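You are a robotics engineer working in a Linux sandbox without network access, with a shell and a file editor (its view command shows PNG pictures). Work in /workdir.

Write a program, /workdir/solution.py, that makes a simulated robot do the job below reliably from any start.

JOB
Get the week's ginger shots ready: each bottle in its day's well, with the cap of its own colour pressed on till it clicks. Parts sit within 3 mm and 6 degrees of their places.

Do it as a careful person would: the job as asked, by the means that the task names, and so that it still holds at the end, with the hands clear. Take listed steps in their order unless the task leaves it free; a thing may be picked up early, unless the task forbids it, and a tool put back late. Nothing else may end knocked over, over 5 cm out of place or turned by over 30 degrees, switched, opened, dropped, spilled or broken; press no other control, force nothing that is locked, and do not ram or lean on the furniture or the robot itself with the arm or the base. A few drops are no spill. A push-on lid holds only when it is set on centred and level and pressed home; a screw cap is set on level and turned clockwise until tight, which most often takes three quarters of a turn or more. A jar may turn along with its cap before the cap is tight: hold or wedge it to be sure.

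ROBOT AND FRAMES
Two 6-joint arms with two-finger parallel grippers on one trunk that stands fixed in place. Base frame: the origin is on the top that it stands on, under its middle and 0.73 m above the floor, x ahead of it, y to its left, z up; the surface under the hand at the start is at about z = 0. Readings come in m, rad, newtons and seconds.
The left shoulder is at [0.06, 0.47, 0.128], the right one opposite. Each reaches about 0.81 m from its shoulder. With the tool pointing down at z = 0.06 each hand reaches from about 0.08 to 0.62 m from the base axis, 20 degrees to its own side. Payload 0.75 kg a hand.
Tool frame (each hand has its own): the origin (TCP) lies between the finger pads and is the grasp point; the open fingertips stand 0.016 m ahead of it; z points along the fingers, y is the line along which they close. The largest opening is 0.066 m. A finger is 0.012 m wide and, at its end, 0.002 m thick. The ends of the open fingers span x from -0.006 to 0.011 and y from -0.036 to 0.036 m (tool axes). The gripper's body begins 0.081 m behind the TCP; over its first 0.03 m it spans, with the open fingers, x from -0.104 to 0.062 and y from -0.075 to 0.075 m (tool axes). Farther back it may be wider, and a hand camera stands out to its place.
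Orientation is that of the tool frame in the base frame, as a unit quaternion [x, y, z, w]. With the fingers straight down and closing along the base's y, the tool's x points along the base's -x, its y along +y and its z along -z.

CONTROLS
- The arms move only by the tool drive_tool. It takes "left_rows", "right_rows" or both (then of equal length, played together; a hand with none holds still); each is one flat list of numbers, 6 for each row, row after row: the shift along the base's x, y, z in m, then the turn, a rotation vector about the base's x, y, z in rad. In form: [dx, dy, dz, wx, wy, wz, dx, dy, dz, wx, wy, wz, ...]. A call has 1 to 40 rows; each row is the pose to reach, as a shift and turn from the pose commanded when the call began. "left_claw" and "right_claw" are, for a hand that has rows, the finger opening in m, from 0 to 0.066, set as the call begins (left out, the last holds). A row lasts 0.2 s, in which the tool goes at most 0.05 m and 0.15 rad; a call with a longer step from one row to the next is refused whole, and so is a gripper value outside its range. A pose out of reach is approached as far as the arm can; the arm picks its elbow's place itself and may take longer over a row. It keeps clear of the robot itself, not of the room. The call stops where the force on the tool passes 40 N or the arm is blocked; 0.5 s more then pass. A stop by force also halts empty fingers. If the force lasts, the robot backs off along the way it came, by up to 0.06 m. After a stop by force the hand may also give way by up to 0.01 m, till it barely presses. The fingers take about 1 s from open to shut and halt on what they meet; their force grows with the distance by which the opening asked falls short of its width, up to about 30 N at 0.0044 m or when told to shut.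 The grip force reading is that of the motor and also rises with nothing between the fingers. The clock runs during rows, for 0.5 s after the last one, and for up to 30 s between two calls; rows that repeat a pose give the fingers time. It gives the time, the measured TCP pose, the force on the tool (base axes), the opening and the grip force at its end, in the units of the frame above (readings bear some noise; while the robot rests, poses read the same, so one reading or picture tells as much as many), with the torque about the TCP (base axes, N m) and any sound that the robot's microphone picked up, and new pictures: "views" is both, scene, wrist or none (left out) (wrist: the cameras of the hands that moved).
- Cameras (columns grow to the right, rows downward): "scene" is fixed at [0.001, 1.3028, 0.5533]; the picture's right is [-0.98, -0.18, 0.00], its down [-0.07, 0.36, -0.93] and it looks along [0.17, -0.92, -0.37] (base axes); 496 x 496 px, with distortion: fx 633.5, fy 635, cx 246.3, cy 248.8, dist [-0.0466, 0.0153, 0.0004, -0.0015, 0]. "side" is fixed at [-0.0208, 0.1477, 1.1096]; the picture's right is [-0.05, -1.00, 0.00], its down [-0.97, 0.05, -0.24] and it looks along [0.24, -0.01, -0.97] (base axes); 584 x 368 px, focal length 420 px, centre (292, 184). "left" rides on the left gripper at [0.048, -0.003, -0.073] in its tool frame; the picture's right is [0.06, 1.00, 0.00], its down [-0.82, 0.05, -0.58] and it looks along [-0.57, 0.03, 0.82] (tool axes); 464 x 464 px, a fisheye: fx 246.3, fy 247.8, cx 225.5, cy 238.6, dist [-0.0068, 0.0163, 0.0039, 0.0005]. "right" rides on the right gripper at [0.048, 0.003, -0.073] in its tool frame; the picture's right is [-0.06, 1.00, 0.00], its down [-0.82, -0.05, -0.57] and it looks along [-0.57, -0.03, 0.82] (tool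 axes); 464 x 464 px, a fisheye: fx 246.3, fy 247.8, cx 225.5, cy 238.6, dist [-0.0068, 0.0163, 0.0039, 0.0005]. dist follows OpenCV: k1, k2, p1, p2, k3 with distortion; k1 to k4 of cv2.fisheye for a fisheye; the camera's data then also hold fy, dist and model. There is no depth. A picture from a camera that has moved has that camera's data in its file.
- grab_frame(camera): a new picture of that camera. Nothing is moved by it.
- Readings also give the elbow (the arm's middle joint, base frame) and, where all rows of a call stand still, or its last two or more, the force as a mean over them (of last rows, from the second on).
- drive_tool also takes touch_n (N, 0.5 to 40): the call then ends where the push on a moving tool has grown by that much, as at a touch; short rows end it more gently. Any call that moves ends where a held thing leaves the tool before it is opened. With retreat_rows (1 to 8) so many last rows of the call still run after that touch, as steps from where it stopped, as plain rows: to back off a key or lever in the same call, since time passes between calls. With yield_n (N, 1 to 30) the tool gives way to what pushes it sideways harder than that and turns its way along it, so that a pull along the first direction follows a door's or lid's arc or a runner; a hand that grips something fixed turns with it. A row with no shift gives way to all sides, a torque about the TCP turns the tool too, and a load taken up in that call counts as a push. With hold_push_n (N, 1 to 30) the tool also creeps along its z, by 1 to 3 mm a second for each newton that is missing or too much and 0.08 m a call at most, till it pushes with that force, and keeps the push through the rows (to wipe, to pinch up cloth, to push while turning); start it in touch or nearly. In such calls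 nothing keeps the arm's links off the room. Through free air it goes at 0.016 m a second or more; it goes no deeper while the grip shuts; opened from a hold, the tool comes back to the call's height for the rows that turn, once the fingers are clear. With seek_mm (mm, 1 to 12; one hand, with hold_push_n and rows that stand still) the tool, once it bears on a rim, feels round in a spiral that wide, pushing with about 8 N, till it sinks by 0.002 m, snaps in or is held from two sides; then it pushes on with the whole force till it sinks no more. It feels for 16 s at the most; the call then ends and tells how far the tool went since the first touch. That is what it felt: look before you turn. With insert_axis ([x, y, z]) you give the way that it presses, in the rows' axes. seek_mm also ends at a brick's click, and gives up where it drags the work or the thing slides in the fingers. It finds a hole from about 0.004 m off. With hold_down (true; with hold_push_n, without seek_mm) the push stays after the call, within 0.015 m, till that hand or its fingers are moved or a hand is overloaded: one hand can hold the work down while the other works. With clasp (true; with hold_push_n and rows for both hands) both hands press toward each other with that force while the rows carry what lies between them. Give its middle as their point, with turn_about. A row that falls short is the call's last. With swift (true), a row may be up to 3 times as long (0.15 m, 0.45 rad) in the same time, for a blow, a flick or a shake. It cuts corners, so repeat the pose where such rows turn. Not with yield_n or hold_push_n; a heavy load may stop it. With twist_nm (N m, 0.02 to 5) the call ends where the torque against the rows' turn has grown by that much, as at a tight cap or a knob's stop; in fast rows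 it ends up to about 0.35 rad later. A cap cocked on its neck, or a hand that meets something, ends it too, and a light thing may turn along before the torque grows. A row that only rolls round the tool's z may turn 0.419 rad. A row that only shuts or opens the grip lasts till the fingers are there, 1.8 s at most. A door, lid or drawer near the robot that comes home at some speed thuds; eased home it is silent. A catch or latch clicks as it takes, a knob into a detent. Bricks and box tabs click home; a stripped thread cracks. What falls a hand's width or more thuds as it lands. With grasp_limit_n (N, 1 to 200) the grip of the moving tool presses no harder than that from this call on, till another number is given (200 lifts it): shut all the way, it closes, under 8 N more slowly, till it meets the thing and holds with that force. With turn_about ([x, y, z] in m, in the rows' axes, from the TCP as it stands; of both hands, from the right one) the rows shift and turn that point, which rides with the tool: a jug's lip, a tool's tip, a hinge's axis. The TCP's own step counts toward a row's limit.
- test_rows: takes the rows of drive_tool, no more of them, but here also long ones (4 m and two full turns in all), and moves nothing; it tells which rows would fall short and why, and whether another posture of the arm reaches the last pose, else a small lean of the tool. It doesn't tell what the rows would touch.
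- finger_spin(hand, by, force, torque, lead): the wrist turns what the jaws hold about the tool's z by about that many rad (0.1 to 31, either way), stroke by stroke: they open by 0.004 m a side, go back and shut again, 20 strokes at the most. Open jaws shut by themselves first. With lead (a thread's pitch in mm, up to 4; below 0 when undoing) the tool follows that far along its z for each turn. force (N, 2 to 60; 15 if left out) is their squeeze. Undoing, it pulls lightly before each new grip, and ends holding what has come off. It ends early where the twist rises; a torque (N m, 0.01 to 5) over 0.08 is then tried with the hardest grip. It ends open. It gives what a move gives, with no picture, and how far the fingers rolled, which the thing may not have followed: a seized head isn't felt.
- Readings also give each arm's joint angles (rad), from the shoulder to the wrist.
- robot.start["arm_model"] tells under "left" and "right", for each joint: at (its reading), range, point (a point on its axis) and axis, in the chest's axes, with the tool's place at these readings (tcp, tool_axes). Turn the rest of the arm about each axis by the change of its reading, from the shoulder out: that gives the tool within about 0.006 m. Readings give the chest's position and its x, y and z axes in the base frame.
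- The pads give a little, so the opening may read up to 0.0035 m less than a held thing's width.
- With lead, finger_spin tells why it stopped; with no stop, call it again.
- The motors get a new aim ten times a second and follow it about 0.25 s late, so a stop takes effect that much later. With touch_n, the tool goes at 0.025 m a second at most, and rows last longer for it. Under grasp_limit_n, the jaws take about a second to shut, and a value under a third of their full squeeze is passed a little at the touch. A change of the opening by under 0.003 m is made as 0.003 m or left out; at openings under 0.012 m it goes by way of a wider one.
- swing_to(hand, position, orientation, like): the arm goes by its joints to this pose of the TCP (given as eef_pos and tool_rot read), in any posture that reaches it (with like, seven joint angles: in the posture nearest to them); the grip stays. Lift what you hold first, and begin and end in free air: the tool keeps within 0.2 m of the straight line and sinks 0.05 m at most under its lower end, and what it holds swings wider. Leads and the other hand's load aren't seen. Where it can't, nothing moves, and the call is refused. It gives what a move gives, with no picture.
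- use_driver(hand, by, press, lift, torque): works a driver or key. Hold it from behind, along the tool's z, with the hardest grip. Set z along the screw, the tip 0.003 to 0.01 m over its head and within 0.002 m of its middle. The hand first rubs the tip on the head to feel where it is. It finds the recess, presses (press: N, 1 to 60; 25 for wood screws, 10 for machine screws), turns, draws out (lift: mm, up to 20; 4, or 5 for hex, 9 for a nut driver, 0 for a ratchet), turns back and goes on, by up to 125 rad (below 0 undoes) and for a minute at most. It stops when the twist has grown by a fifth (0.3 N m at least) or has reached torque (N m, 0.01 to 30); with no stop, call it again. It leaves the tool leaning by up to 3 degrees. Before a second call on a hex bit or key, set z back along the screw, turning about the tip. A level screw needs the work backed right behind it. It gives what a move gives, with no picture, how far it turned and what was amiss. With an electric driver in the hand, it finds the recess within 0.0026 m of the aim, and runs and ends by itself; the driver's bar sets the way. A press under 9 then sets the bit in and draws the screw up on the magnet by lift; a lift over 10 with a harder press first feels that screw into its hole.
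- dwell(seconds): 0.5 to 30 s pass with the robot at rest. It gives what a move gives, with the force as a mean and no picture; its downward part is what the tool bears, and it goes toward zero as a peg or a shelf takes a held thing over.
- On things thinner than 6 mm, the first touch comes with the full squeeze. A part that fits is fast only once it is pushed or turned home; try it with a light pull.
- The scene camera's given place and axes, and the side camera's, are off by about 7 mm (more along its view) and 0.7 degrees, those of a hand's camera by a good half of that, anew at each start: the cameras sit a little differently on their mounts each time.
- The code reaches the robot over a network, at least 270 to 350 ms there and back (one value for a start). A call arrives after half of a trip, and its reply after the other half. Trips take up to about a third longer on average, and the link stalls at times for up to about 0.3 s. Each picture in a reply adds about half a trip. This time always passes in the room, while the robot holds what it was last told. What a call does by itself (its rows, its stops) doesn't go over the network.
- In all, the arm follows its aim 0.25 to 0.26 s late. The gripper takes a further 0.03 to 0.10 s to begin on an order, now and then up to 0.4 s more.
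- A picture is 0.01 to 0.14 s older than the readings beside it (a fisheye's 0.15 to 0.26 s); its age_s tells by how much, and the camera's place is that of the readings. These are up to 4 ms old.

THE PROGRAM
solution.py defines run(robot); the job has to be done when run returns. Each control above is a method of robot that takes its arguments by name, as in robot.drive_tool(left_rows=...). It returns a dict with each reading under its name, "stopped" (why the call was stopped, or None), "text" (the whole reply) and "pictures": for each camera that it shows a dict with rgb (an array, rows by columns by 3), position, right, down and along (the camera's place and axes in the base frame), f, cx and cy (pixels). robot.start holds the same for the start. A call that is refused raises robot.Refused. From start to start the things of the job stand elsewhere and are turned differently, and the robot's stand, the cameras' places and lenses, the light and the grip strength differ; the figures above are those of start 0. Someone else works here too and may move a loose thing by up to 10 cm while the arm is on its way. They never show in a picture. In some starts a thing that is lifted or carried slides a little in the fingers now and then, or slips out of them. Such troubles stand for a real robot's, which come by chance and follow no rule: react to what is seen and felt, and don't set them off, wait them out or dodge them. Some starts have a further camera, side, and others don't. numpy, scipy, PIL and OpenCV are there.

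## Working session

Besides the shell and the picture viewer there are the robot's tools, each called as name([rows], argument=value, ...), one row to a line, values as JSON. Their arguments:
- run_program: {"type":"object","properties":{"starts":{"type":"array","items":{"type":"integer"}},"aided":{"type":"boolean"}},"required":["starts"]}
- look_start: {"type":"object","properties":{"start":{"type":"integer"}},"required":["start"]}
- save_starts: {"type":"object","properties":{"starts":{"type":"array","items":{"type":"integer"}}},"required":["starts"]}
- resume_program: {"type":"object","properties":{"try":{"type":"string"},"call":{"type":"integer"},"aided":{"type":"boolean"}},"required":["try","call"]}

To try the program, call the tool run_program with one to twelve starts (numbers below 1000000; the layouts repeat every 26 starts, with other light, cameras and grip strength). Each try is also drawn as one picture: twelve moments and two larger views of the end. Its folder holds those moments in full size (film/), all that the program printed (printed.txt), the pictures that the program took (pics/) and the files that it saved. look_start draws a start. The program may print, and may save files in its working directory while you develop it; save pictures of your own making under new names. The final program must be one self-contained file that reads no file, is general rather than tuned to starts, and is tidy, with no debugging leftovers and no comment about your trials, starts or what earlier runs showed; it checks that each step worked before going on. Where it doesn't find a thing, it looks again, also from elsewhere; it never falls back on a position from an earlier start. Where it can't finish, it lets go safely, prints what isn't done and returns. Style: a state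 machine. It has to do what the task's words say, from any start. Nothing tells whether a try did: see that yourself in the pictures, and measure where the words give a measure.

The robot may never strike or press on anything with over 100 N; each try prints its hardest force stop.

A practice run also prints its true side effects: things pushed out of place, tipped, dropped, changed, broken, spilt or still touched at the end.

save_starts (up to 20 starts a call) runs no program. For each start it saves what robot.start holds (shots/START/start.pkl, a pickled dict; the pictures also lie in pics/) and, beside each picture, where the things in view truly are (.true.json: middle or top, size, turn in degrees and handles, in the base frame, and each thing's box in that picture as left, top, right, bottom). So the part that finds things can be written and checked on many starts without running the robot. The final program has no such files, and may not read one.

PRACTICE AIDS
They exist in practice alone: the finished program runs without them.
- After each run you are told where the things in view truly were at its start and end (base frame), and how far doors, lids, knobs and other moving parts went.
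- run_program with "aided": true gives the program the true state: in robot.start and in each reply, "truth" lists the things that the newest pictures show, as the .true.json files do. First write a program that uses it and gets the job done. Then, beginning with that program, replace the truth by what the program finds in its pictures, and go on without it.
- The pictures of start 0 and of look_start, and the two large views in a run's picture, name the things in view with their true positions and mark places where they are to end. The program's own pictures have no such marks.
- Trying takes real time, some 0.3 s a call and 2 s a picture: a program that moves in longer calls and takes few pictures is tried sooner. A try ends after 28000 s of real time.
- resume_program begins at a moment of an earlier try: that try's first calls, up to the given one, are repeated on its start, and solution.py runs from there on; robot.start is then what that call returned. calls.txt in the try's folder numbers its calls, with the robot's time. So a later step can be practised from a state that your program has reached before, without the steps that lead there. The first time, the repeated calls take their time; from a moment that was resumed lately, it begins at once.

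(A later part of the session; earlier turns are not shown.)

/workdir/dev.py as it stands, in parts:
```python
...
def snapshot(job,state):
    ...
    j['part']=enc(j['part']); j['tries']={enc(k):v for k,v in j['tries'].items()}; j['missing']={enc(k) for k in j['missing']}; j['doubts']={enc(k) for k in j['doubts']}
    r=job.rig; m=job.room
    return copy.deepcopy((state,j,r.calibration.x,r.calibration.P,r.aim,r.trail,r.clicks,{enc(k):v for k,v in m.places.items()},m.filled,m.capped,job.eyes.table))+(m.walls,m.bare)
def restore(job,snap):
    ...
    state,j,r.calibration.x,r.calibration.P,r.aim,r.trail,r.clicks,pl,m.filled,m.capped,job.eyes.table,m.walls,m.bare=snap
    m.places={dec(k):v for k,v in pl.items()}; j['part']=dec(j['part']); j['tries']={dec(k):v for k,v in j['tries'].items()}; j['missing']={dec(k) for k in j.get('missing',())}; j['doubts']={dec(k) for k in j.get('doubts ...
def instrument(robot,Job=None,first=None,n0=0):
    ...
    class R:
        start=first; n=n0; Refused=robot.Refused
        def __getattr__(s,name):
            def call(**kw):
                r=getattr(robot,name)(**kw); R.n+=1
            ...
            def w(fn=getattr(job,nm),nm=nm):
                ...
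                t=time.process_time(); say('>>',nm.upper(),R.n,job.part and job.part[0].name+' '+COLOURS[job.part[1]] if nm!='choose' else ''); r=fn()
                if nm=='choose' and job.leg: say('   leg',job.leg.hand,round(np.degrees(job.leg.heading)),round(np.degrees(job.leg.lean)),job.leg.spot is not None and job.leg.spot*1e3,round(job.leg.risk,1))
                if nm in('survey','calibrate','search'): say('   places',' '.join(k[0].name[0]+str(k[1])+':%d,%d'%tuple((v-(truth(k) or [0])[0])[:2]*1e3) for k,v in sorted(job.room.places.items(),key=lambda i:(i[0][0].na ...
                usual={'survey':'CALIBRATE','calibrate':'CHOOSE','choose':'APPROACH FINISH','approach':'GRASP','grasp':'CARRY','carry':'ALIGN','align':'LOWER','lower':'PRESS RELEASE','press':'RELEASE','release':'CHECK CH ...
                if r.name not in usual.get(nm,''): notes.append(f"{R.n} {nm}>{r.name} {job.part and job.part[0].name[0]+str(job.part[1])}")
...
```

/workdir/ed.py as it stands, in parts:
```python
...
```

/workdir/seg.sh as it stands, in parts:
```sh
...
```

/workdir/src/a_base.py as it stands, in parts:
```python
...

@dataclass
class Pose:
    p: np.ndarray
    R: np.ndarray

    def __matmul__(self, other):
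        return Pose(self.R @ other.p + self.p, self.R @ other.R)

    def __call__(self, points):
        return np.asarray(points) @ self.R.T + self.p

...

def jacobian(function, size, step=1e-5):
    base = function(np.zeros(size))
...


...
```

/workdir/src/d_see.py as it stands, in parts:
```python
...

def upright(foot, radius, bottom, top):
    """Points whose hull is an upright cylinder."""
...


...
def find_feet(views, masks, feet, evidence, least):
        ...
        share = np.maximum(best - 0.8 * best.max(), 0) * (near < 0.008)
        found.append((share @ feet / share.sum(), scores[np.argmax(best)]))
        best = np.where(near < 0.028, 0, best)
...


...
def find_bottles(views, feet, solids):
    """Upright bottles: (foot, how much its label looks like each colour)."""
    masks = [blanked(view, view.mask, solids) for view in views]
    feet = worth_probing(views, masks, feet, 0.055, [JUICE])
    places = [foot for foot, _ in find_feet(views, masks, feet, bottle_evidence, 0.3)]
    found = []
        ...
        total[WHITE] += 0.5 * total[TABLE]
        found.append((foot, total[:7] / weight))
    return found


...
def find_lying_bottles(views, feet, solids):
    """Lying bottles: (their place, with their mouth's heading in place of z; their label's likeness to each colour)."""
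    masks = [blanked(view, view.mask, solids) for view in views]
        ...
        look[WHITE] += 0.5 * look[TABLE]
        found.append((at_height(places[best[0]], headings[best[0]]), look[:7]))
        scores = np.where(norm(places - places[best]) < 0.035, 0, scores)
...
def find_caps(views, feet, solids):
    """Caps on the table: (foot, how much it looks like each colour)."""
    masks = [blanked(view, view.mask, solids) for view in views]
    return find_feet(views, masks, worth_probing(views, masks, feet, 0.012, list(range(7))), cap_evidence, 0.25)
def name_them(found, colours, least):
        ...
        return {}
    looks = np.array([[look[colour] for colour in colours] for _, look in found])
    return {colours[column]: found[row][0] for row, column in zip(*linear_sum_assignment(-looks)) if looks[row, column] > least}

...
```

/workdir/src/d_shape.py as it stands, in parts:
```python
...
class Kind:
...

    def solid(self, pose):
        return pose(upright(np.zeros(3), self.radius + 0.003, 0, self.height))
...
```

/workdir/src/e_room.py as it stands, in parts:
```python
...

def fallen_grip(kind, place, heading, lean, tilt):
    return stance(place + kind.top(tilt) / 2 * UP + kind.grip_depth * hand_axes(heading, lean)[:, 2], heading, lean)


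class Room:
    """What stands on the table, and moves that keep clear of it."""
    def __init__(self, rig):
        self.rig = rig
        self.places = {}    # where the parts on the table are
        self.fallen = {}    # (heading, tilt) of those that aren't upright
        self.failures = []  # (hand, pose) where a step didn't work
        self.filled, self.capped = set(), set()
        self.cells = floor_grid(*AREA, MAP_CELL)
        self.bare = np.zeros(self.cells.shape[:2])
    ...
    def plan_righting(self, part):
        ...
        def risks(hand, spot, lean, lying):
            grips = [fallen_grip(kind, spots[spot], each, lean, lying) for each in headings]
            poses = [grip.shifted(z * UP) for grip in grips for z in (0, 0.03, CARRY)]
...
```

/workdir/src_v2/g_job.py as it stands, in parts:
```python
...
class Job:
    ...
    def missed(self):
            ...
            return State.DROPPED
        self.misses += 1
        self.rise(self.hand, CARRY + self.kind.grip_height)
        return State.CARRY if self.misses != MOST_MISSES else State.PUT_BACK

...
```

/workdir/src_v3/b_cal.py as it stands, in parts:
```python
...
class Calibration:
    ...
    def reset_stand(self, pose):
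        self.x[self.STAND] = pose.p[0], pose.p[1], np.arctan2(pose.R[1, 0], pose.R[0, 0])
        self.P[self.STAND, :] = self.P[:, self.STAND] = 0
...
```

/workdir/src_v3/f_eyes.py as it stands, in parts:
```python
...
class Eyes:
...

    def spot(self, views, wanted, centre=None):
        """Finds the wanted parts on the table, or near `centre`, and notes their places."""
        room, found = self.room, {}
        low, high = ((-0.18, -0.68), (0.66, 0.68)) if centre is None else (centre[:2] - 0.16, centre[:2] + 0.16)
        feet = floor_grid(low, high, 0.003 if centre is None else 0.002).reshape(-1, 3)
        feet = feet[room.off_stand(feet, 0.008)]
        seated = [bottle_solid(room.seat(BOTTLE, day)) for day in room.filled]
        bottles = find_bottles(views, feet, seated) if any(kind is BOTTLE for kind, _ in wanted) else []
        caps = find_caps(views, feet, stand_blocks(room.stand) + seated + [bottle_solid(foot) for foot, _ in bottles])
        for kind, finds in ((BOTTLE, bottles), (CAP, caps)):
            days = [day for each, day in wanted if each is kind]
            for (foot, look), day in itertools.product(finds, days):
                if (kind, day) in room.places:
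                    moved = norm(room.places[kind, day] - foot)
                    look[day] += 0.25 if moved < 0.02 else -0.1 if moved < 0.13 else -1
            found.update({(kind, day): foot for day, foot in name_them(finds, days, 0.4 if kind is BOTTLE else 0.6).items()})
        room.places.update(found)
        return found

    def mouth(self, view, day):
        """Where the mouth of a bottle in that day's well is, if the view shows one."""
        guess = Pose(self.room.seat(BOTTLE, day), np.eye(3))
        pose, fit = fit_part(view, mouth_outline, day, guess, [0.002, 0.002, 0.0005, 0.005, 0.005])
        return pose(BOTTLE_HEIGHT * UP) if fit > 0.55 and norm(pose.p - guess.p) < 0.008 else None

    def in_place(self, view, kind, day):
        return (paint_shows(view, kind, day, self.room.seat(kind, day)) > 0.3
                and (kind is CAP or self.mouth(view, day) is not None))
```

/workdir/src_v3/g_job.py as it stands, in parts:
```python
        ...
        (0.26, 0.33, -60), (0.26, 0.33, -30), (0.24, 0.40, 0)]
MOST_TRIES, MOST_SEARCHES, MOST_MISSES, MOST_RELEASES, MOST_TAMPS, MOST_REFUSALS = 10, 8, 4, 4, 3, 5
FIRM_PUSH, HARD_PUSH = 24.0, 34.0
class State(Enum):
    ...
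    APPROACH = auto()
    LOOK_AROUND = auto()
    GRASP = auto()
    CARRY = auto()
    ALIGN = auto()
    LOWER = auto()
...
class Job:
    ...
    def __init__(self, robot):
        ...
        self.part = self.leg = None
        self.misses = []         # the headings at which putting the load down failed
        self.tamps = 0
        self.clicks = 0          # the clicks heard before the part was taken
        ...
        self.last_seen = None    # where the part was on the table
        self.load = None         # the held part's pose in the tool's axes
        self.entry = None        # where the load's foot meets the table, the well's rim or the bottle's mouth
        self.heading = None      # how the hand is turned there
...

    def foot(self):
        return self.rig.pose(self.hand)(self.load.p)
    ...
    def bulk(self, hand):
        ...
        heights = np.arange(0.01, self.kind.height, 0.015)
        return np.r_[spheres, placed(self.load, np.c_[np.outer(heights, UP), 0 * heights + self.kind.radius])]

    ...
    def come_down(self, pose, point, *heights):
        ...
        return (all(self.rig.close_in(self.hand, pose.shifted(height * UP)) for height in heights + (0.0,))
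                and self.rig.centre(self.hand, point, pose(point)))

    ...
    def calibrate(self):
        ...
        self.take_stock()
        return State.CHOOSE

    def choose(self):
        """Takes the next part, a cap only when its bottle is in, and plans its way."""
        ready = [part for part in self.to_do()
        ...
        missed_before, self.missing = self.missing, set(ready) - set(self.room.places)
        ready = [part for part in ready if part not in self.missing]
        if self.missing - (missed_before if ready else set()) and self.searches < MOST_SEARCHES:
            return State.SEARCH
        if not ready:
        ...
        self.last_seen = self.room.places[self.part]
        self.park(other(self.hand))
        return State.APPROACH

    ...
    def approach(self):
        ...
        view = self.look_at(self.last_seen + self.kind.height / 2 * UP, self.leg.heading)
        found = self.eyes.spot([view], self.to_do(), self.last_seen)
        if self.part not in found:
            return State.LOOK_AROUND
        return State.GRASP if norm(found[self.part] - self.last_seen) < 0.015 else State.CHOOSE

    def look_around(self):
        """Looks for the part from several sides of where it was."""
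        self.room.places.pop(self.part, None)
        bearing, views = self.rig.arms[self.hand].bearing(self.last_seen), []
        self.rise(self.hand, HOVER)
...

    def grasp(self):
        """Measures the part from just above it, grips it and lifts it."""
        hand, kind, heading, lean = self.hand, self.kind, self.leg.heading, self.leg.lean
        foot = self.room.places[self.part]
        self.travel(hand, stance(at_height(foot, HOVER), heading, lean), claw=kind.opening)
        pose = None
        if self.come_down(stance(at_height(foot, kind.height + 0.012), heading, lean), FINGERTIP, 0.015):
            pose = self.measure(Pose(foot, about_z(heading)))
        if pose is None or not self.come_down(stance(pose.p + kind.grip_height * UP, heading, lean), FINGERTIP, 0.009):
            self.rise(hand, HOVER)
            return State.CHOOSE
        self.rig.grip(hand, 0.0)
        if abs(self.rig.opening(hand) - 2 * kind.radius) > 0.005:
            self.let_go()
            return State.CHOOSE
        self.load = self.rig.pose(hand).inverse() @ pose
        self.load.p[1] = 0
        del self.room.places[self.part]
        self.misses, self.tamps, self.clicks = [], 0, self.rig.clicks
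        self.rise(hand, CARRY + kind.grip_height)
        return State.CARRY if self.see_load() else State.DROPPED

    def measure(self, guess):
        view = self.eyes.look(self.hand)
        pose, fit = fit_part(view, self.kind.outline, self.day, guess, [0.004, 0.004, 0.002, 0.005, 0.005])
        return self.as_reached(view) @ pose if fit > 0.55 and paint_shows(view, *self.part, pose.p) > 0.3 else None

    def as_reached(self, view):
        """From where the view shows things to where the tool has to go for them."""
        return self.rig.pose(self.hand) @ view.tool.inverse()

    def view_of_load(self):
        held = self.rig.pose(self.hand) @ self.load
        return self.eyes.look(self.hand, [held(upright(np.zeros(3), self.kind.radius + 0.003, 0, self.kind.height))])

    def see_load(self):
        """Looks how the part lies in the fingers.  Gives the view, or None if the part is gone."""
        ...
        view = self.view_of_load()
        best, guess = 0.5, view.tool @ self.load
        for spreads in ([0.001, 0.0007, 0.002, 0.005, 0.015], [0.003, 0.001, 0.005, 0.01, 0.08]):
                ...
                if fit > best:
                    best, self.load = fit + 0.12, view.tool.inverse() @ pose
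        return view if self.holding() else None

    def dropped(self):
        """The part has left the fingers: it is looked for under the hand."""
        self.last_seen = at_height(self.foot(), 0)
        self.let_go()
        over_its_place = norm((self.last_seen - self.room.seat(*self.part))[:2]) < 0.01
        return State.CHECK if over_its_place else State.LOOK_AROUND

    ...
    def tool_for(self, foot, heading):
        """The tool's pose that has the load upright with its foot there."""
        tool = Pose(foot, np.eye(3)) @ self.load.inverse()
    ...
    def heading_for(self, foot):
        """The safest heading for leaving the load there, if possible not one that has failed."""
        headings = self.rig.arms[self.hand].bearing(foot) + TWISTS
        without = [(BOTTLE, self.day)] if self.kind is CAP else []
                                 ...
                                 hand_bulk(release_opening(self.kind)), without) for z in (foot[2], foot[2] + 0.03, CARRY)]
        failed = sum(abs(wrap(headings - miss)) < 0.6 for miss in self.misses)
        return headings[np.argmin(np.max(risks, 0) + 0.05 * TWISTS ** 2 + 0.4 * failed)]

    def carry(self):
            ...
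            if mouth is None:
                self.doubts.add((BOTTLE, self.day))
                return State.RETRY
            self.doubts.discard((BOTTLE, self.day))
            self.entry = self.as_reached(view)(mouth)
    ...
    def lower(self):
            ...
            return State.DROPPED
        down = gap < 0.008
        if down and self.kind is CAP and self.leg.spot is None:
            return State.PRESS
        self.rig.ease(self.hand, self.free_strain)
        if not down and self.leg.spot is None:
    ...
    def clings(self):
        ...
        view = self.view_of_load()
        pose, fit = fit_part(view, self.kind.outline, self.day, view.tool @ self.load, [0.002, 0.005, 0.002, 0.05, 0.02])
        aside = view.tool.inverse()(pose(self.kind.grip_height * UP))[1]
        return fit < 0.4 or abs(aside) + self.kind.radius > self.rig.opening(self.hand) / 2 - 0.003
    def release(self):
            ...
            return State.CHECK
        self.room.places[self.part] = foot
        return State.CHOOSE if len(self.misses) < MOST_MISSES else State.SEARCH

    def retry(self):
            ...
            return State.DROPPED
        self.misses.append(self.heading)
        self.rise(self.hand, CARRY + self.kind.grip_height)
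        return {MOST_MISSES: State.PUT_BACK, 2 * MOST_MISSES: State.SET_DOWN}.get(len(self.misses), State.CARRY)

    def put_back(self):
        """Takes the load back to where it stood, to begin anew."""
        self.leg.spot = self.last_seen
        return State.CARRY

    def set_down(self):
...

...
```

```bash
cd /workdir && cat > /tmp/p6.py <<'EOF'
from ed import sub
sub('src/d_see.py',
'''def upright(foot, radius, bottom, top):''','''@dataclass
class Find:
    """Something seen on the table, and how much it looks like each colour."""
    place: np.ndarray
    look: np.ndarray
    heading: float = 0.0
    tilt: int = 0


def upright(foot, radius, bottom, top):''',
'''found.append((share @ feet / share.sum(), scores[np.argmax(best)]))''','''found.append(Find(share @ feet / share.sum(), scores[np.argmax(best)]))''',
'''    """Upright bottles: (foot, how much its label looks like each colour)."""''','''    """Upright bottles, known by their labels."""''',
'''places = [foot for foot, _ in find_feet(views, masks, feet, bottle_evidence, 0.3)]''','''places = [find.place for find in find_feet(views, masks, feet, bottle_evidence, 0.3)]''',
'''found.append((foot, total[:7] / weight))''','''found.append(Find(foot, total[:7] / weight))''',
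'''    """Lying bottles: (their place, with their mouth's heading in place of z; their label's likeness to each colour)."""''','''    """Lying bottles, known by their labels; their heading is that of their mouths."""''',
'''found.append((at_height(places[best[0]], headings[best[0]]), look[:7]))''','''found.append(Find(places[best[0]], look[:7] * min(scores.max() / 0.5, 1), headings[best[0]], 1))''',
'''    """Caps on the table: (foot, how much it looks like each colour)."""
''','',
'''for _, look in found])''','''for find in found])''',
'''[[look[colour] for colour in colours]''','''[find.look[colours]''',
'''found[row][0] for row''','''found[row] for row''')
sub('src/d_shape.py',
'''    def solid(self, pose):''','''    def grip(self, place, heading, lean, tilt):
        """The tool's pose that holds the part where it rests."""
        if not tilt:
            return stance(place + self.grip_height * UP, heading, lean)
        return stance(place + self.top(tilt) / 2 * UP + self.grip_depth * hand_axes(heading, lean)[:, 2], heading, lean)

    def solid(self, pose):''')
sub('src/e_room.py',
'''def fallen_grip(kind, place, heading, lean, tilt):
    return stance(place + kind.top(tilt) / 2 * UP + kind.grip_depth * hand_axes(heading, lean)[:, 2], heading, lean)


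''','',
'''fallen_grip(kind, spots[spot], each, lean, lying)''','''kind.grip(spots[spot], each, lean, lying)''',
'''        self.places = {}    # where the parts on the table are
        self.fallen = {}    # (heading, tilt) of those that aren't upright
        self.failures = []  # (hand, pose) where a step didn't work
''','''        self.places = {}     # where the parts on the table are
        self.upset = set()   # those that may have fallen over
        self.fallen = {}     # (heading, tilt) of those that have
        self.failures = []   # (hand, pose) where a step didn't work
''')
s=open('src/f_eyes.py').read()
a=s.index('    def spot('); b=s.index('    def mouth(')
s=s[:a]+'''    def spot(self, views, wanted, centre=None):
        """Finds the wanted parts on the table, or near `centre`, and notes their places."""
        room, found = self.room, []
        low, high = ((-0.18, -0.68), (0.66, 0.68)) if centre is None else (centre[:2] - 0.16, centre[:2] + 0.16)
        feet = floor_grid(low, high, 0.003 if centre is None else 0.002).reshape(-1, 3)
        feet = feet[room.off_stand(feet, 0.008)]
        solids = [bottle_solid(room.seat(BOTTLE, day)) for day in room.filled]
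        if any(kind is BOTTLE for kind, _ in wanted):
            standing = find_bottles(views, feet, solids)
            upset = np.array([(BOTTLE, day) in room.upset and (BOTTLE, day) in wanted for day in range(7)])
            lying = find_lying_bottles(views, feet, solids) if upset.any() else []
            for find in lying:
                find.look[~upset] = -1
            for part, find in self.recognise(standing + lying, BOTTLE, wanted).items():
                room.put(part, find.place, find.heading, find.tilt)
                found.append(part)
            solids += [bottle_solid(find.place) for find in standing]
        solids += [BOTTLE.solid(room.pose_of(part)) for part in room.places if part[0] is BOTTLE and part in room.fallen]
        for part, find in self.recognise(find_caps(views, feet, stand_blocks(room.stand) + solids), CAP, wanted).items():
            room.places[part] = find.place
            found.append(part)
        return found

    def recognise(self, finds, kind, wanted):
        """Tells which find is which part, by its colour and by where that part was."""
        days = [day for each, day in wanted if each is kind]
        for find, day in itertools.product(finds, days):
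            if (kind, day) in self.room.places:
                moved = norm(self.room.places[kind, day] - find.place)
                find.look[day] += 0.25 if moved < 0.02 else -0.1 if moved < 0.13 else -1
        return {(kind, day): find for day, find in name_them(finds, days, 0.4 if kind is BOTTLE else 0.6).items()}

    def measure(self, view, part, rest, tilt):
        """The exact frame that a part rests on, and how well the part's outline fits there."""
        kind, day = part
        resting = kind.resting(tilt)
        spreads = [0.002, 0.004, 0.004, 0.12, 0.005] if tilt % 2 else [0.004, 0.004, 0.002, 0.005, 0.005]
        pose, fit = fit_part(view, kind.outline, day, rest @ resting, spreads)
        return pose @ resting.inverse(), fit

'''+s[b:]
open('src/f_eyes.py','w').write(s)
sub('src/g_job.py',
'MOST_TRIES, MOST_SEARCHES, MOST_MISSES, MOST_RELEASES, MOST_TAMPS, MOST_REFUSALS = 10, 8','MOST_TRIES, MOST_SEARCHES, MOST_MISSES, MOST_RELEASES, MOST_TAMPS, MOST_REFUSALS = 18, 8',
'''    LOOK_AROUND = auto()
''','''    EXAMINE = auto()
    LOOK_AROUND = auto()
''',
'''        self.misses = []         # the headings at which putting the load down failed
''','''        self.misses = 0          # how often putting the load down has failed
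''',
'''        self.load = None         # the held part's pose in the tool's axes
''','''        self.load = None         # the frame that the held part is to rest on, in the tool's axes
''',
'''    def foot(self):''','''    def held(self):
        """The held part's pose in the tool's axes."""
        return self.load @ self.kind.resting(self.leg.end_tilt)

    def foot(self):''',
'''placed(self.load, np.c_''','''placed(self.held(), np.c_''',
'''                and self.rig.centre(self.hand, point, pose(point)))''','''                and self.rig.centre(self.hand, point, pose(point), 0.002 if self.leg.tilt else 0.0008))''',
'''        ready = [part for part in ready if part not in self.missing]
''','''        ready = [part for part in ready if part not in self.missing]
        self.room.upset |= self.missing
''',
'''        self.park(other(self.hand))
        return State.APPROACH''','''        self.park(other(self.hand))
        return State.EXAMINE if self.part in self.room.upset else State.APPROACH''',
'''        found = self.eyes.spot([view], self.to_do(), self.last_seen)
        if self.part not in found:
            return State.LOOK_AROUND
        return State.GRASP if norm(found[self.part] - self.last_seen) < 0.015 else State.CHOOSE
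''','''        if self.part not in self.eyes.spot([view], self.to_do(), self.last_seen):
            return State.LOOK_AROUND
        return State.GRASP if self.as_planned() else State.CHOOSE

    def as_planned(self):
        """Whether the part is where and as the leg was planned for."""
        if self.part not in self.room.places:
            return False
        axis = about_z(self.leg.heading) @ self.kind.resting(self.leg.tilt).R[:, 2]
        return norm(self.room.places[self.part] - self.last_seen) < 0.015 and self.room.pose_of(self.part).R[:, 2] @ axis > 0.98

    def examine(self):
        """Looks from two sides how a part rests that may have fallen over."""
        bearing = self.rig.arms[self.hand].bearing(self.last_seen)
        views = [self.look_at(self.last_seen + 0.015 * UP, bearing + twist, 0.1) for twist in (0.8, -0.8)]
        self.rise(self.hand, HOVER)
        if self.part not in self.eyes.spot(views, self.to_do(), self.last_seen):
            return State.LOOK_AROUND
        return State.GRASP if self.as_planned() else State.CHOOSE
''',
'''        self.room.places.pop(self.part, None)
        bearing''','''        self.room.forget(self.part)
        bearing''',
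'''                break
        return State.CHOOSE

    def grasp''','''                break
        return State.GRASP if self.as_planned() and self.part not in self.room.upset else State.CHOOSE

    def grasp''')
s=open('src/g_job.py').read()
a=s.index('    def grasp('); b=s.index('    def as_reached(')
s=s[:a]+'''    def grasp(self):
        """Measures the part from just above it, grips it and lifts it."""
        hand, kind, leg, place = self.hand, self.kind, self.leg, self.room.places[self.part]
        self.travel(hand, stance(at_height(place, HOVER), leg.heading, leg.lean), claw=kind.opening)
        rest = self.measure(place)
        if rest is None or not self.come_down(kind.grip(rest.p, heading_of(rest), leg.lean, leg.tilt), FINGERTIP, 0.009):
            return State.BACK_OFF
        self.rig.grip(hand, 0.0)
        if abs(self.rig.opening(hand) - 2 * kind.radius) > 0.005:
            return State.BACK_OFF
        self.load = self.rig.pose(hand).inverse() @ rest @ kind.resting(leg.tilt) @ kind.resting(leg.end_tilt).inverse()
        self.load.p[1] = 0
        self.room.forget(self.part)
        self.misses, self.tamps, self.clicks = 0, 0, self.rig.clicks
        self.rise(hand, CARRY + kind.grip_height)
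        return State.CARRY if self.see_load() else State.DROPPED

    def measure(self, place):
        """Comes down over the part and gives the frame that it rests on, or None if it isn't seen there."""
        leg = self.leg
        if not self.come_down(stance(at_height(place, self.kind.top(leg.tilt) + 0.012), leg.heading, leg.lean), FINGERTIP, 0.015):
            return None
        view = self.eyes.look(self.hand)
        rest, fit = self.eyes.measure(view, self.part, Pose(place, about_z(leg.heading)), leg.tilt)
        return self.as_reached(view) @ rest if fit > 0.55 and (leg.tilt or paint_shows(view, *self.part, rest.p) > 0.3) else None

    def back_off(self):
        """Gives up a grip that didn't work, so that the next one is planned in another way."""
        leg = self.leg
        self.room.failures.append((self.hand, self.kind.grip(self.last_seen, leg.heading, leg.lean, leg.tilt)))
        if self.tries[self.part] > 2:
            self.room.upset.add(self.part)
        self.let_go()
        return State.CHOOSE

'''+s[b:]
open('src/g_job.py','w').write(s)
sub('src/g_job.py',
'''    CARRY = auto()
''','''    BACK_OFF = auto()
    CARRY = auto()
''',
'''        held = self.rig.pose(self.hand) @ self.load
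        return self.eyes.look(self.hand, [held(upright(np.zeros(3), self.kind.radius + 0.003, 0, self.kind.height))])''',
'''        return self.eyes.look(self.hand, [self.kind.solid(self.rig.pose(self.hand) @ self.held())])''',
'''best, guess = 0.5, view.tool @ self.load''','''best, guess = 0.5, view.tool @ self.held()''',
'''view.tool.inverse() @ pose
        return view''','''view.tool.inverse() @ pose @ self.kind.resting(self.leg.end_tilt).inverse()
        return view''',
'''        self.last_seen = at_height(self.foot(), 0)
        self.let_go()''','''        self.last_seen = at_height(self.rig.pose(self.hand).p, 0)
        self.room.upset.add(self.part)
        self.let_go()''',
'''[:2]) < 0.01
        return State.CHECK''','''[:2]) < 0.02
        return State.CHECK''',
'''        """The tool's pose that has the load upright with its foot there."""''','''        """The tool's pose that has the load level with its foot there."""''',
'''        """The safest heading for leaving the load there, if possible not one that has failed."""
''','''        """The safest heading for leaving the load there."""
        if self.leg.end_tilt:
            return self.leg.end_heading
''',
'''        failed = sum(abs(wrap(headings - miss)) < 0.6 for miss in self.misses)
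''','',
''' + 0.4 * failed)]''',''')]''',
'''        down = gap < 0.008
        if down and self.kind is CAP and self.leg.spot is None:
            return State.PRESS
''','''        down = gap < (0.008 if self.kind is BOTTLE else 0.005) or self.clicked()
        if down and self.kind is CAP and self.leg.spot is None:
            return State.PRESS
''',
'''self.day, view.tool @ self.load, [0.002, 0.005, 0.002, 0.05, 0.02])
        aside = view.tool.inverse()(pose(self.kind.grip_height * UP))[1]''','''self.day, view.tool @ self.held(), [0.002, 0.005, 0.002, 0.05, 0.02])
        aside = view.tool.inverse()(pose(self.kind.height / 2 * UP))[1]''',
'''        self.room.places[self.part] = foot
        return State.CHOOSE if len(self.misses) < MOST_MISSES else State.SEARCH''','''        self.room.put(self.part, foot, self.heading, self.leg.end_tilt)
        return State.CHOOSE if self.misses < MOST_MISSES else State.SEARCH''',
'''        self.misses.append(self.heading)
''','''        self.misses += 1
        self.room.failures.append((self.hand, self.tool_for(self.goal(), self.heading)))
''',
'''.get(len(self.misses), State.CARRY)''','''.get(self.misses, State.CARRY)''',
'''        self.leg.spot = self.last_seen
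''','''        self.leg.spot = self.last_seen
        self.room.upset.add(self.part)
''',
'''        if loose or not seen:
            self.doubts.add(self.part)
''','''        if loose or not seen:
            self.doubts.add(self.part)
        if not seen:
            self.doubts.add((BOTTLE, self.day))
            self.room.upset |= {self.part, (BOTTLE, self.day)}
''',
'''                self.doubts.add((BOTTLE, self.day))
                return State.RETRY''','''                self.doubts.add((BOTTLE, self.day))
                self.room.upset.add((BOTTLE, self.day))
                return State.RETRY''')
sub('src/a_base.py','''def jacobian(''','''def heading_of(pose):
    return np.arctan2(pose.R[1, 0], pose.R[0, 0])


def jacobian(''')
sub('src/b_cal.py','np.arctan2(pose.R[1, 0], pose.R[0, 0])','heading_of(pose)')
sub('dev.py',
'''m.filled,m.capped,job.eyes.table))+(m.walls,m.bare)''','''m.filled,m.capped,job.eyes.table))+(m.walls,m.bare)'''),
sub('dev.py',
'''    r=job.rig; m=job.room
    return copy''','''    r=job.rig; m=job.room; j['_room']=({enc(k) for k in m.upset},{enc(k):v for k,v in m.fallen.items()},m.failures)
    return copy''',
'''j['misses']=j['misses'] or []; job''','''j['misses']=len(j['misses']) if isinstance(j['misses'],list) else j['misses']; u,fa,m.failures=j.pop('_room',((),{},[])); m.upset={dec(k) for k in u}; m.fallen={dec(k):v for k,v in fa.items()}; job''',
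'''        def __getattr__(s,name):
''','''        def test_rows(s,**kw):
            r=robot.test_rows(**kw)
            if 'fall short' in r['text']: say('   SHORT',r['text'][:160])
            return r
        def __getattr__(s,name):
''',
"""round(job.leg.risk,1))""","""round(job.leg.risk,1),job.leg.tilt,job.leg.end_tilt)""",
"""'choose':'APPROACH FINISH',""","""'choose':'APPROACH FINISH','examine':'GRASP','back_off':'CHOOSE',""",
"""                if nm in('survey',""","""                if nm in('examine','look_around') and job.part in job.room.places: say('   found',job.room.places[job.part]*1e3,job.room.fallen.get(job.part))
                if nm in('survey',""")
EOF
PYTHONPATH=. python /tmp/p6.py && sh build.sh && python -c "import core" && grep -n "test_rows" runs/0*/calls.txt | head -3; sh seg.sh 022_start107 60 82; tail -3 runs/022_start107/calls.txt
```

```text
runs/023_start108/calls.txt:206:206 384.4 s test_rows
runs/024_start108/calls.txt:3:3 7.2 s test_rows
runs/024_start108/calls.txt:4:4 7.5 s test_rows
 60 r n12 tip [257.9 -518.5 283.9] F [-2 2 -4] op 66 
 places b0:0,-2 b1:0,-3 b2:3,-4 b3:0,-1 b4:2,-3 b5:0,-3 b6:0,-2 c0:-1,-1 c1:-2,-2 c2:0,-3 c3:0,-2 c4:0,-4 c5:-1,-3 c6:-1,-2 stand [103.
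<< CHOOSE  
>> CHOOSE 60 
 leg right 69 0 False 1.0
<< APPROACH  ([0.219, -0.046, 0.041], 0)
>> APPROACH 60 bottle purple
 61 r n15 tip [205.5 -88.3 131. ] F [-2 -6 -2] op 66 
 62 r n1 tip [205.5 -88. 131.1] F [-2 -7 0] op 66 PIC
<< GRASP  ([0.219, -0.046, 0.041], 0)
>> GRASP 62 bottle purple
 63 r n3 tip [216.9 -56.8 133.6] F [-3 -7 -3] op 60 
 64 r n3 tip [218.6 -48.7 110.3] F [1 0 2] op 60 
 65 r n2 tip [218.3 -50.8 93.7] F [0 2 2] op 60 
 66 r n2 tip [217.2 -51.4 91.9] F [1 2 2] op 60 
 67 r n1 tip [217.1 -51.6 91.8] F [0 0 2] op 60 PIC
 fit bottle 0.81 d [1.4 0.9 4.1] [-0.1 -0.2] at [217.1 -49.4 4.1] tool [0.3 0.7 103.9] True
 68 r n3 tip [217.2 -49. 54.9] F [0 1 3] op 60 
 69 r n2 tip [216.7 -50.1 42.4] F [0 -1 0] op 60 
 70 r n2 tip [217.2 -49.5 41.6] F [1 2 2] op 60 
 71 r n3 tip [216.9 -50. 41.5] F [-2 -3 3] op 32 
 72 r n8 foot [218.2 -46. 118.5] F [0 0 0] op 0 tilt [0. 0.7] stopped in row 7 (right hand): the held thing left the tool; the commande
<< DROPPED  ([0.277, -0.033, 0.017], 90)
>> DROPPED 72 bottle purple
 73 r n3 foot [217.7 -45.9 118.5] F [0 0 1] op 49 tilt [0.2 0.6] 
 74 r n3 tip [218.2 -46.4 156. ] F [0 0 1] op 66 
<< LOOK_AROUND  ([0.277, -0.033, 0.017], 90)
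>> LOOK_AROUND 74 bottle purple
 75 r n5 tip [186.6 -131.7 199.8] F [1 6 3] op 66 
 76 r n1 tip [186.6 -131.8 199.7] F [2 6 2] op 66 PIC
 77 r n14 tip [303. -78.1 204.6] F [-8 -8 -5] op 66 
 78 r n1 tip [303.1 -78.1 204.6] F [-6 -8 -4] op 66 PIC
 79 r n20 tip [173.8 -30.4 204.6] F [-1 -6 -2] op 66 
 80 r n7 tip [133.4 -15.3 204. ] F [-1 -11 -4] op 66 
 81 r n1 tip [133.2 -15.2 204.3] F [-1 -10 -4] op 66 PIC
<< CHOOSE  ([0.277, -0.033, 0.017], 90)
>> CHOOSE 81 
 leg right 69 0 False 1.0
<< SEARCH  ([0.277, -0.033, 0.017], 90)
>> SEARCH 81 bottle purple
 82 r n17 tip [259.2 -520.4 289. ] F [-3 2 -4] op 66 
937 1719.4 s drive_tool
938 1720.4 s drive_tool
939 1722.4 s drive_tool
```

```bash
cd /workdir && PYTHONPATH=. python - <<'EOF'
from ed import sub
sub('dev.py',"r=robot.test_rows(**kw)\n","r=robot.test_rows(**kw); R.n+=1\n")
EOF
cat > solution.py <<'EOF'
import sys; sys.path.insert(0,"/workdir")
from dev import *
def run(robot):
    job,state=resumed(robot,'022_start107',72)
    def f():
        s=state
        while s is not State.DONE and 5 not in job.room.filled and job.tries[BOTTLE,5]<7:
            s=getattr(job,s.name.lower())()
    guarded(job,f)
EOF
```

```text
(no output)
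```

resume_program(try="022_start107", call=72, aided=true)

```text
start 107: the program ran to its end; ended at 362 s after 158 calls; force stops 0; side effects: none; picture: runs/025_start107/film.png
truly, at the start (base frame, m): marble shot stand middle [0.105, -0.178, 0.018], turned 176.0 degrees; red shot bottle middle [0.1, 0.298, 0.041], turned 48.0 degrees; orange shot bottle middle [0.238, 0.167, 0.041], turned 40.0 degrees; white shot bottle middle [0.235, 0.256, 0.041], turned -75.0 degrees; green shot bottle middle [0.076, 0.109, 0.041], turned 124.0 degrees; blue shot bottle middle [0.179, 0.34, 0.041], turned 8.0 degrees; purple shot bottle middle [0.219, -0.046, 0.041], turned -63.0 degrees; black shot bottle middle [0.004, 0.135, 0.041], turned -86.0 degrees; red bottle cap middle [-0.055, -0.286, 0.009], turned 54.0 degrees; orange bottle cap middle [0.094, -0.298, 0.009], turned 33.0 degrees; white bottle cap middle [0.321, -0.264, 0.009], turned 25.0 degrees; green bottle cap middle [0.039, -0.074, 0.009], turned 154.0 degrees; blue bottle cap middle [0.181, 0.149, 0.009], turned 104.0 degrees; purple bottle cap middle [0.288, -0.347, 0.009], turned 38.0 degrees; black bottle cap middle [0.232, -0.291, 0.009], turned -128.0 degrees; leaflet middle [0.459, 0.022, 0.133], turned -94.0 degrees
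truly, at the end (base frame, m): marble shot stand middle [0.105, -0.178, 0.018], turned 176.0 degrees; red shot bottle middle [0.1, 0.298, 0.041], turned 48.0 degrees; orange shot bottle middle [0.238, 0.167, 0.041], turned 40.0 degrees; white shot bottle middle [0.235, 0.256, 0.041], turned -75.0 degrees; green shot bottle middle [0.076, 0.109, 0.041], turned 124.0 degrees; blue shot bottle middle [0.179, 0.34, 0.041], turned 8.0 degrees; purple shot bottle middle [0.008, -0.182, 0.053], turned 47.0 degrees; black shot bottle middle [0.004, 0.135, 0.041], turned -86.0 degrees; red bottle cap middle [-0.055, -0.286, 0.009], turned 54.0 degrees; orange bottle cap middle [0.094, -0.298, 0.009], turned 33.0 degrees; white bottle cap middle [0.321, -0.264, 0.009], turned 25.0 degrees; green bottle cap middle [0.039, -0.074, 0.009], turned 154.0 degrees; blue bottle cap middle [0.181, 0.149, 0.009], turned 104.0 degrees; purple bottle cap middle [0.288, -0.347, 0.009], turned 38.0 degrees; black bottle cap middle [0.232, -0.291, 0.009], turned -128.0 degrees
clicks 0 | 77 choose>EXAMINE b5 ; 121 choose>EXAMINE b5 ; 169 choose>EXAMINE b5
```

```bash
cd /workdir && sh seg.sh 025_start107 72 260 | grep -v "^ [0-9]* [lr] n.*op [0-9]* *$" | head -90
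```

```text
 73 r n3 foot [217.9 -45.9 118.6] F [-1 1 0] op 49 tilt [0.2 0.6] 
<< LOOK_AROUND  ([0.277, -0.033, 0.017], 90)
>> LOOK_AROUND 74 bottle purple
 77 r n1 tip [188.2 -128.2 200.7] F [2 6 2] op 66 PIC
 found [278.2 -39.1 0. ] (np.float64(0.17453292519943295), 1)
<< CHOOSE  ([0.277, -0.033, 0.017], 90)
>> CHOOSE 77 
 leg right 10 20 [290. -500. 0.] 2.6 1 1
<< EXAMINE  ([0.277, -0.033, 0.017], 90)
>> EXAMINE 77 bottle purple
 80 r n1 tip [268.1 -69. 103.3] F [-3 -6 0] op 66 PIC
 83 r n1 tip [252. -53. 103.8] F [-2 -7 -1] op 66 PIC
 found [278.7 -35.4 0. ] (np.float64(0.17453292519943295), 1)
<< GRASP  ([0.277, -0.033, 0.017], 90)
>> GRASP 85 bottle purple
 92 r n1 tip [279. -35.2 45.9] F [0 0 2] op 60 PIC
 fit bottle 0.77 d [-3.5 0.7 -1.8] [-0.3 0.4] at [236.9 -42.1 20. ] tool [52.3 0.9 25.9] False
 99 r n9 foot [280.3 -35.1 158. ] F [0 0 -3] op 32 tilt [0.5 1.2] 
 100 r n1 foot [280.4 -35. 158.5] F [0 1 -4] op 32 tilt [0.5 1.1] PIC
 fit bottle 0.67 d [1.5 0.6 1.2] [0.2 -0.9] at [241.5 -40.3 174.1] tool [40.4 0.6 -6.3] True
 fit bottle 0.65 d [2.9 0.5 2.8] [0.4 -2.5] at [243. -40.2 172.7] tool [39.5 0.5 -4.5] True
<< CARRY  ([0.281, -0.032, 0.172], 90)
>> CARRY 100 bottle purple
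 102 r n20 foot [287.7 -496.9 134.6] F [-2 2 -2] op 32 tilt [-0.3 -0.8] 
 103 r n1 foot [287.8 -496.9 134.7] F [-2 3 -2] op 32 tilt [-0.3 -0.8] PIC
 fit bottle 0.64 d [0.6 -0.1 0.6] [-0. -0.3] at [251.6 -514.3 149.8] tool [40.1 0.4 -5.5] True
 fit bottle 0.62 d [1. -0.2 1. ] [-0.1 -0.7] at [251.9 -514.2 149.4] tool [39.8 0.3 -5.1] True
<< ALIGN  ([0.288, -0.496, 0.15], 90)
>> ALIGN 103 bottle purple
 105 r n7 foot [290.3 -499.5 22.9] F [1 0 3] op 32 tilt [-0.5 0.2] 
 107 r n2 foot [290.1 -499.3 8.4] F [1 0 3] op 32 tilt [-0.1 -0. ] 
 108 r n1 foot [290. -499.1 8.3] F [1 0 2] op 32 tilt [-0.1 -0.1] PIC
 fit bottle 0.7 d [0.2 0. 0.3] [0.1 -0.4] at [253.5 -516.1 24.4] tool [39.9 0.4 -5.2] False
 fit bottle 0.67 d [0.2 0. 0.2] [0. -0.4] at [253.4 -516.1 24.5] tool [39.9 0.4 -5.3] False
 110 r n2 foot [289. -499.8 2.7] F [0 -1 1] op 32 tilt [0.4 -0.1] 
<< LOWER  ([0.288, -0.5, 0.019], 92)
>> LOWER 110 bottle purple
 112 r n2 foot [291.7 -500.9 0.8] F [1 0 2] op 32 tilt [-0.2 0.2] 
 114 r n2 foot [293.9 -500.1 0.4] F [-1 -1 14] op 32 tilt [-1.1 0. ] 
 116 r n2 foot [294.9 -499.9 0.5] F [-1 1 5] op 32 tilt [-1.4 -0. ] 
<< RELEASE  ([0.293, -0.5, 0.017], 90)
>> RELEASE 116 bottle purple
 117 r n3 foot [294. -500.1 0.1] F [-1 1 2] op 49 tilt [-1.2 0. ] 
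 118 r n1 foot [294. -500.1 0.1] F [-1 0 1] op 49 tilt [-1.2 0. ] PIC
 fit bottle 0.7 d [-2.2 -0.5 -1.6] [0.3 1.3] at [255.7 -518.3 18. ] tool [40.7 -0.1 -7.8] False
<< CHOOSE  ([0.293, -0.5, 0.017], 90)
>> CHOOSE 121 
 leg right 25 -38 [410. -360. 0.] 0.1 1 0
<< EXAMINE  ([0.293, -0.5, 0.017], 90)
>> EXAMINE 121 bottle purple
 124 r n1 tip [272.7 -514.3 109.3] F [2 1 2] op 66 PIC
 127 r n1 tip [273.7 -477.2 104.2] F [-3 -1 -3] op 66 PIC
 found [291.5 -499.4 0. ] (np.float64(0.5235987755982988), 1)
<< GRASP  ([0.293, -0.5, 0.017], 90)
>> GRASP 129 bottle purple
 136 r n1 tip [292.4 -499.5 44.3] F [0 0 1] op 60 PIC
 fit bottle 0.88 d [0.6 -2.8 -0.7] [0.3 0.2] at [255.3 -519.3 15.9] tool [19. -2.3 64.4] False
 143 r n10 foot [254.5 -517.4 174.6] F [0 0 -4] op 31 tilt [52.6 22.7] 
 144 r n1 foot [254.7 -517.3 174.7] F [0 0 -4] op 31 tilt [52.6 22.7] PIC
 fit bottle 0.92 d [-0.4 -0.1 -0. ] [0.1 0.6] at [254.8 -517.4 175.1] tool [34.7 -0.1 30.9] False
<< CARRY  ([0.293, -0.499, 0.174], 91)
>> CARRY 144 bottle purple
 146 r n14 foot [410.9 -359.9 136. ] F [1 0 3] op 31 tilt [-0.7 -0.4] 
 147 r n1 foot [410.7 -359.5 135.6] F [0 0 2] op 31 tilt [-0.9 -0.6] PIC
 fit bottle 0.98 d [4. 0.2 -3.8] [0.5 -1.9] at [414. -357.2 131.9] tool [35.3 0. 36.4] False
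<< ALIGN  ([0.413, -0.357, 0.171], 4)
>> ALIGN 147 bottle purple
 149 r n7 foot [411.2 -361.5 21.8] F [0 -1 2] op 31 tilt [0.1 0.1] 
 151 r n2 foot [409.8 -360.2 9.5] F [0 0 3] op 31 tilt [-0.1 0.1] 
 152 r n1 foot [409.6 -360.1 9.4] F [0 0 3] op 31 tilt [-0.1 0.1] PIC
 fit bottle 0.92 d [-0.2 -0.2 0.1] [-0.1 -0.2] at [409.6 -360.4 9.5] tool [35.3 -0.2 36.2] False
 154 r n2 foot [408.7 -358.3 3.9] F [-1 0 1] op 31 tilt [0. -0.] 
 156 r n2 foot [409.9 -360.7 3.5] F [2 -1 1] op 31 tilt [0. 0.1] 
<< LOWER  ([0.41, -0.359, 0.042], 1)
>> LOWER 156 bottle purple
 158 r n2 foot [409.9 -360. 2.4] F [-1 0 3] op 31 tilt [-0.2 0.3] 
 160 r n2 foot [411.6 -358.2 2.5] F [-2 0 7] op 31 tilt [-0.4 -0.5] 
 162 r n2 foot [411.6 -358. 2.6] F [3 0 -2] op 31 tilt [-0.5 -0.7] 
<< RELEASE  ([0.411, -0.357, 0.041], 1)
>> RELEASE 162 bottle purple
 163 r n3 foot [411.1 -358.1 2.3] F [3 0 -2] op 49 tilt [-0.4 -0.4] 
 164 r n1 foot [411. -358.1 2.2] F [3 0 -1] op 49 tilt [-0.4 -0.4] PIC
 fit bottle 0.79 d [0.1 0.5 0.1] [0.4 1. ] at [410.8 -357.6 2.3] tool [35.2 0.3 36.2] False
<< CHOOSE  ([0.412, -0.357, 0.041], 0)
>> CHOOSE 169 
 leg right 18 0 False 1.0 0 0
<< EXAMINE  ([0.412, -0.357, 0.041], 0)
>> EXAMINE 169 bottle purple
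 172 r n1 tip [394.7 -384.8 103.2] F [-7 -1 -2] op 66 PIC
 175 r n1 tip [382.5 -347.8 103. ] F [-5 -3 -1] op 66 PIC
```

```bash
cd /workdir && cat > solution.py <<'EOF'
import sys; sys.path.insert(0,"/workdir")
from dev import *
def work(job,part,until):
    for _ in range(5):
        job.part=part; job.leg=job.room.plan(part,False); job.last_seen=job.room.places[part]; job.park(other(job.hand)); l=job.leg
        job.say('   leg',l.hand,round(np.degrees(l.heading)),round(np.degrees(l.lean)),l.spot,round(l.risk,1),l.tilt,l.end_tilt)
        s=job.examine()
        if until(): return
        while s not in (State.CHOOSE,State.SEARCH): s=getattr(job,s.name.lower())()
        if part not in job.room.places: return
def run(robot):
    job,state=resumed(robot,'022_start107',60)
    def f():
        for day in (2,6,5,1):
            part=(CAP,day); job.room.fallen[part]=(0.0,2); job.room.upset.add(part)
            work(job,part,lambda:part not in job.room.fallen)
    guarded(job,f)
EOF
```

```text
(no output)
```

resume_program(try="022_start107", call=60, aided=true)

```text
start 107: the program ran to its end; ended at 725 s after 458 calls; force stops 0; side effects: none; picture: runs/026_start107/film.png
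truly, at the start (base frame, m): marble shot stand middle [0.105, -0.178, 0.018], turned 176.0 degrees; red shot bottle middle [0.1, 0.298, 0.041], turned 48.0 degrees; orange shot bottle middle [0.238, 0.167, 0.041], turned 40.0 degrees; white shot bottle middle [0.235, 0.256, 0.041], turned -75.0 degrees; green shot bottle middle [0.076, 0.109, 0.041], turned 124.0 degrees; blue shot bottle middle [0.179, 0.34, 0.041], turned 8.0 degrees; purple shot bottle middle [0.219, -0.046, 0.041], turned -63.0 degrees; black shot bottle middle [0.004, 0.135, 0.041], turned -86.0 degrees; red bottle cap middle [-0.055, -0.286, 0.009], turned 54.0 degrees; orange bottle cap middle [0.094, -0.298, 0.009], turned 33.0 degrees; white bottle cap middle [0.321, -0.264, 0.009], turned 25.0 degrees; green bottle cap middle [0.039, -0.074, 0.009], turned 154.0 degrees; blue bottle cap middle [0.181, 0.149, 0.009], turned 104.0 degrees; purple bottle cap middle [0.288, -0.347, 0.009], turned 38.0 degrees; black bottle cap middle [0.232, -0.291, 0.009], turned -128.0 degrees; leaflet middle [0.459, 0.022, 0.133], turned -94.0 degrees
truly, at the end (base frame, m): 
clicks 0 | 75 grasp>BACK_OFF c2 ; 86 examine>CHOOSE c2 ; 198 examine>CHOOSE c6 ; 343 CLINGS ; 346 CLINGS
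```

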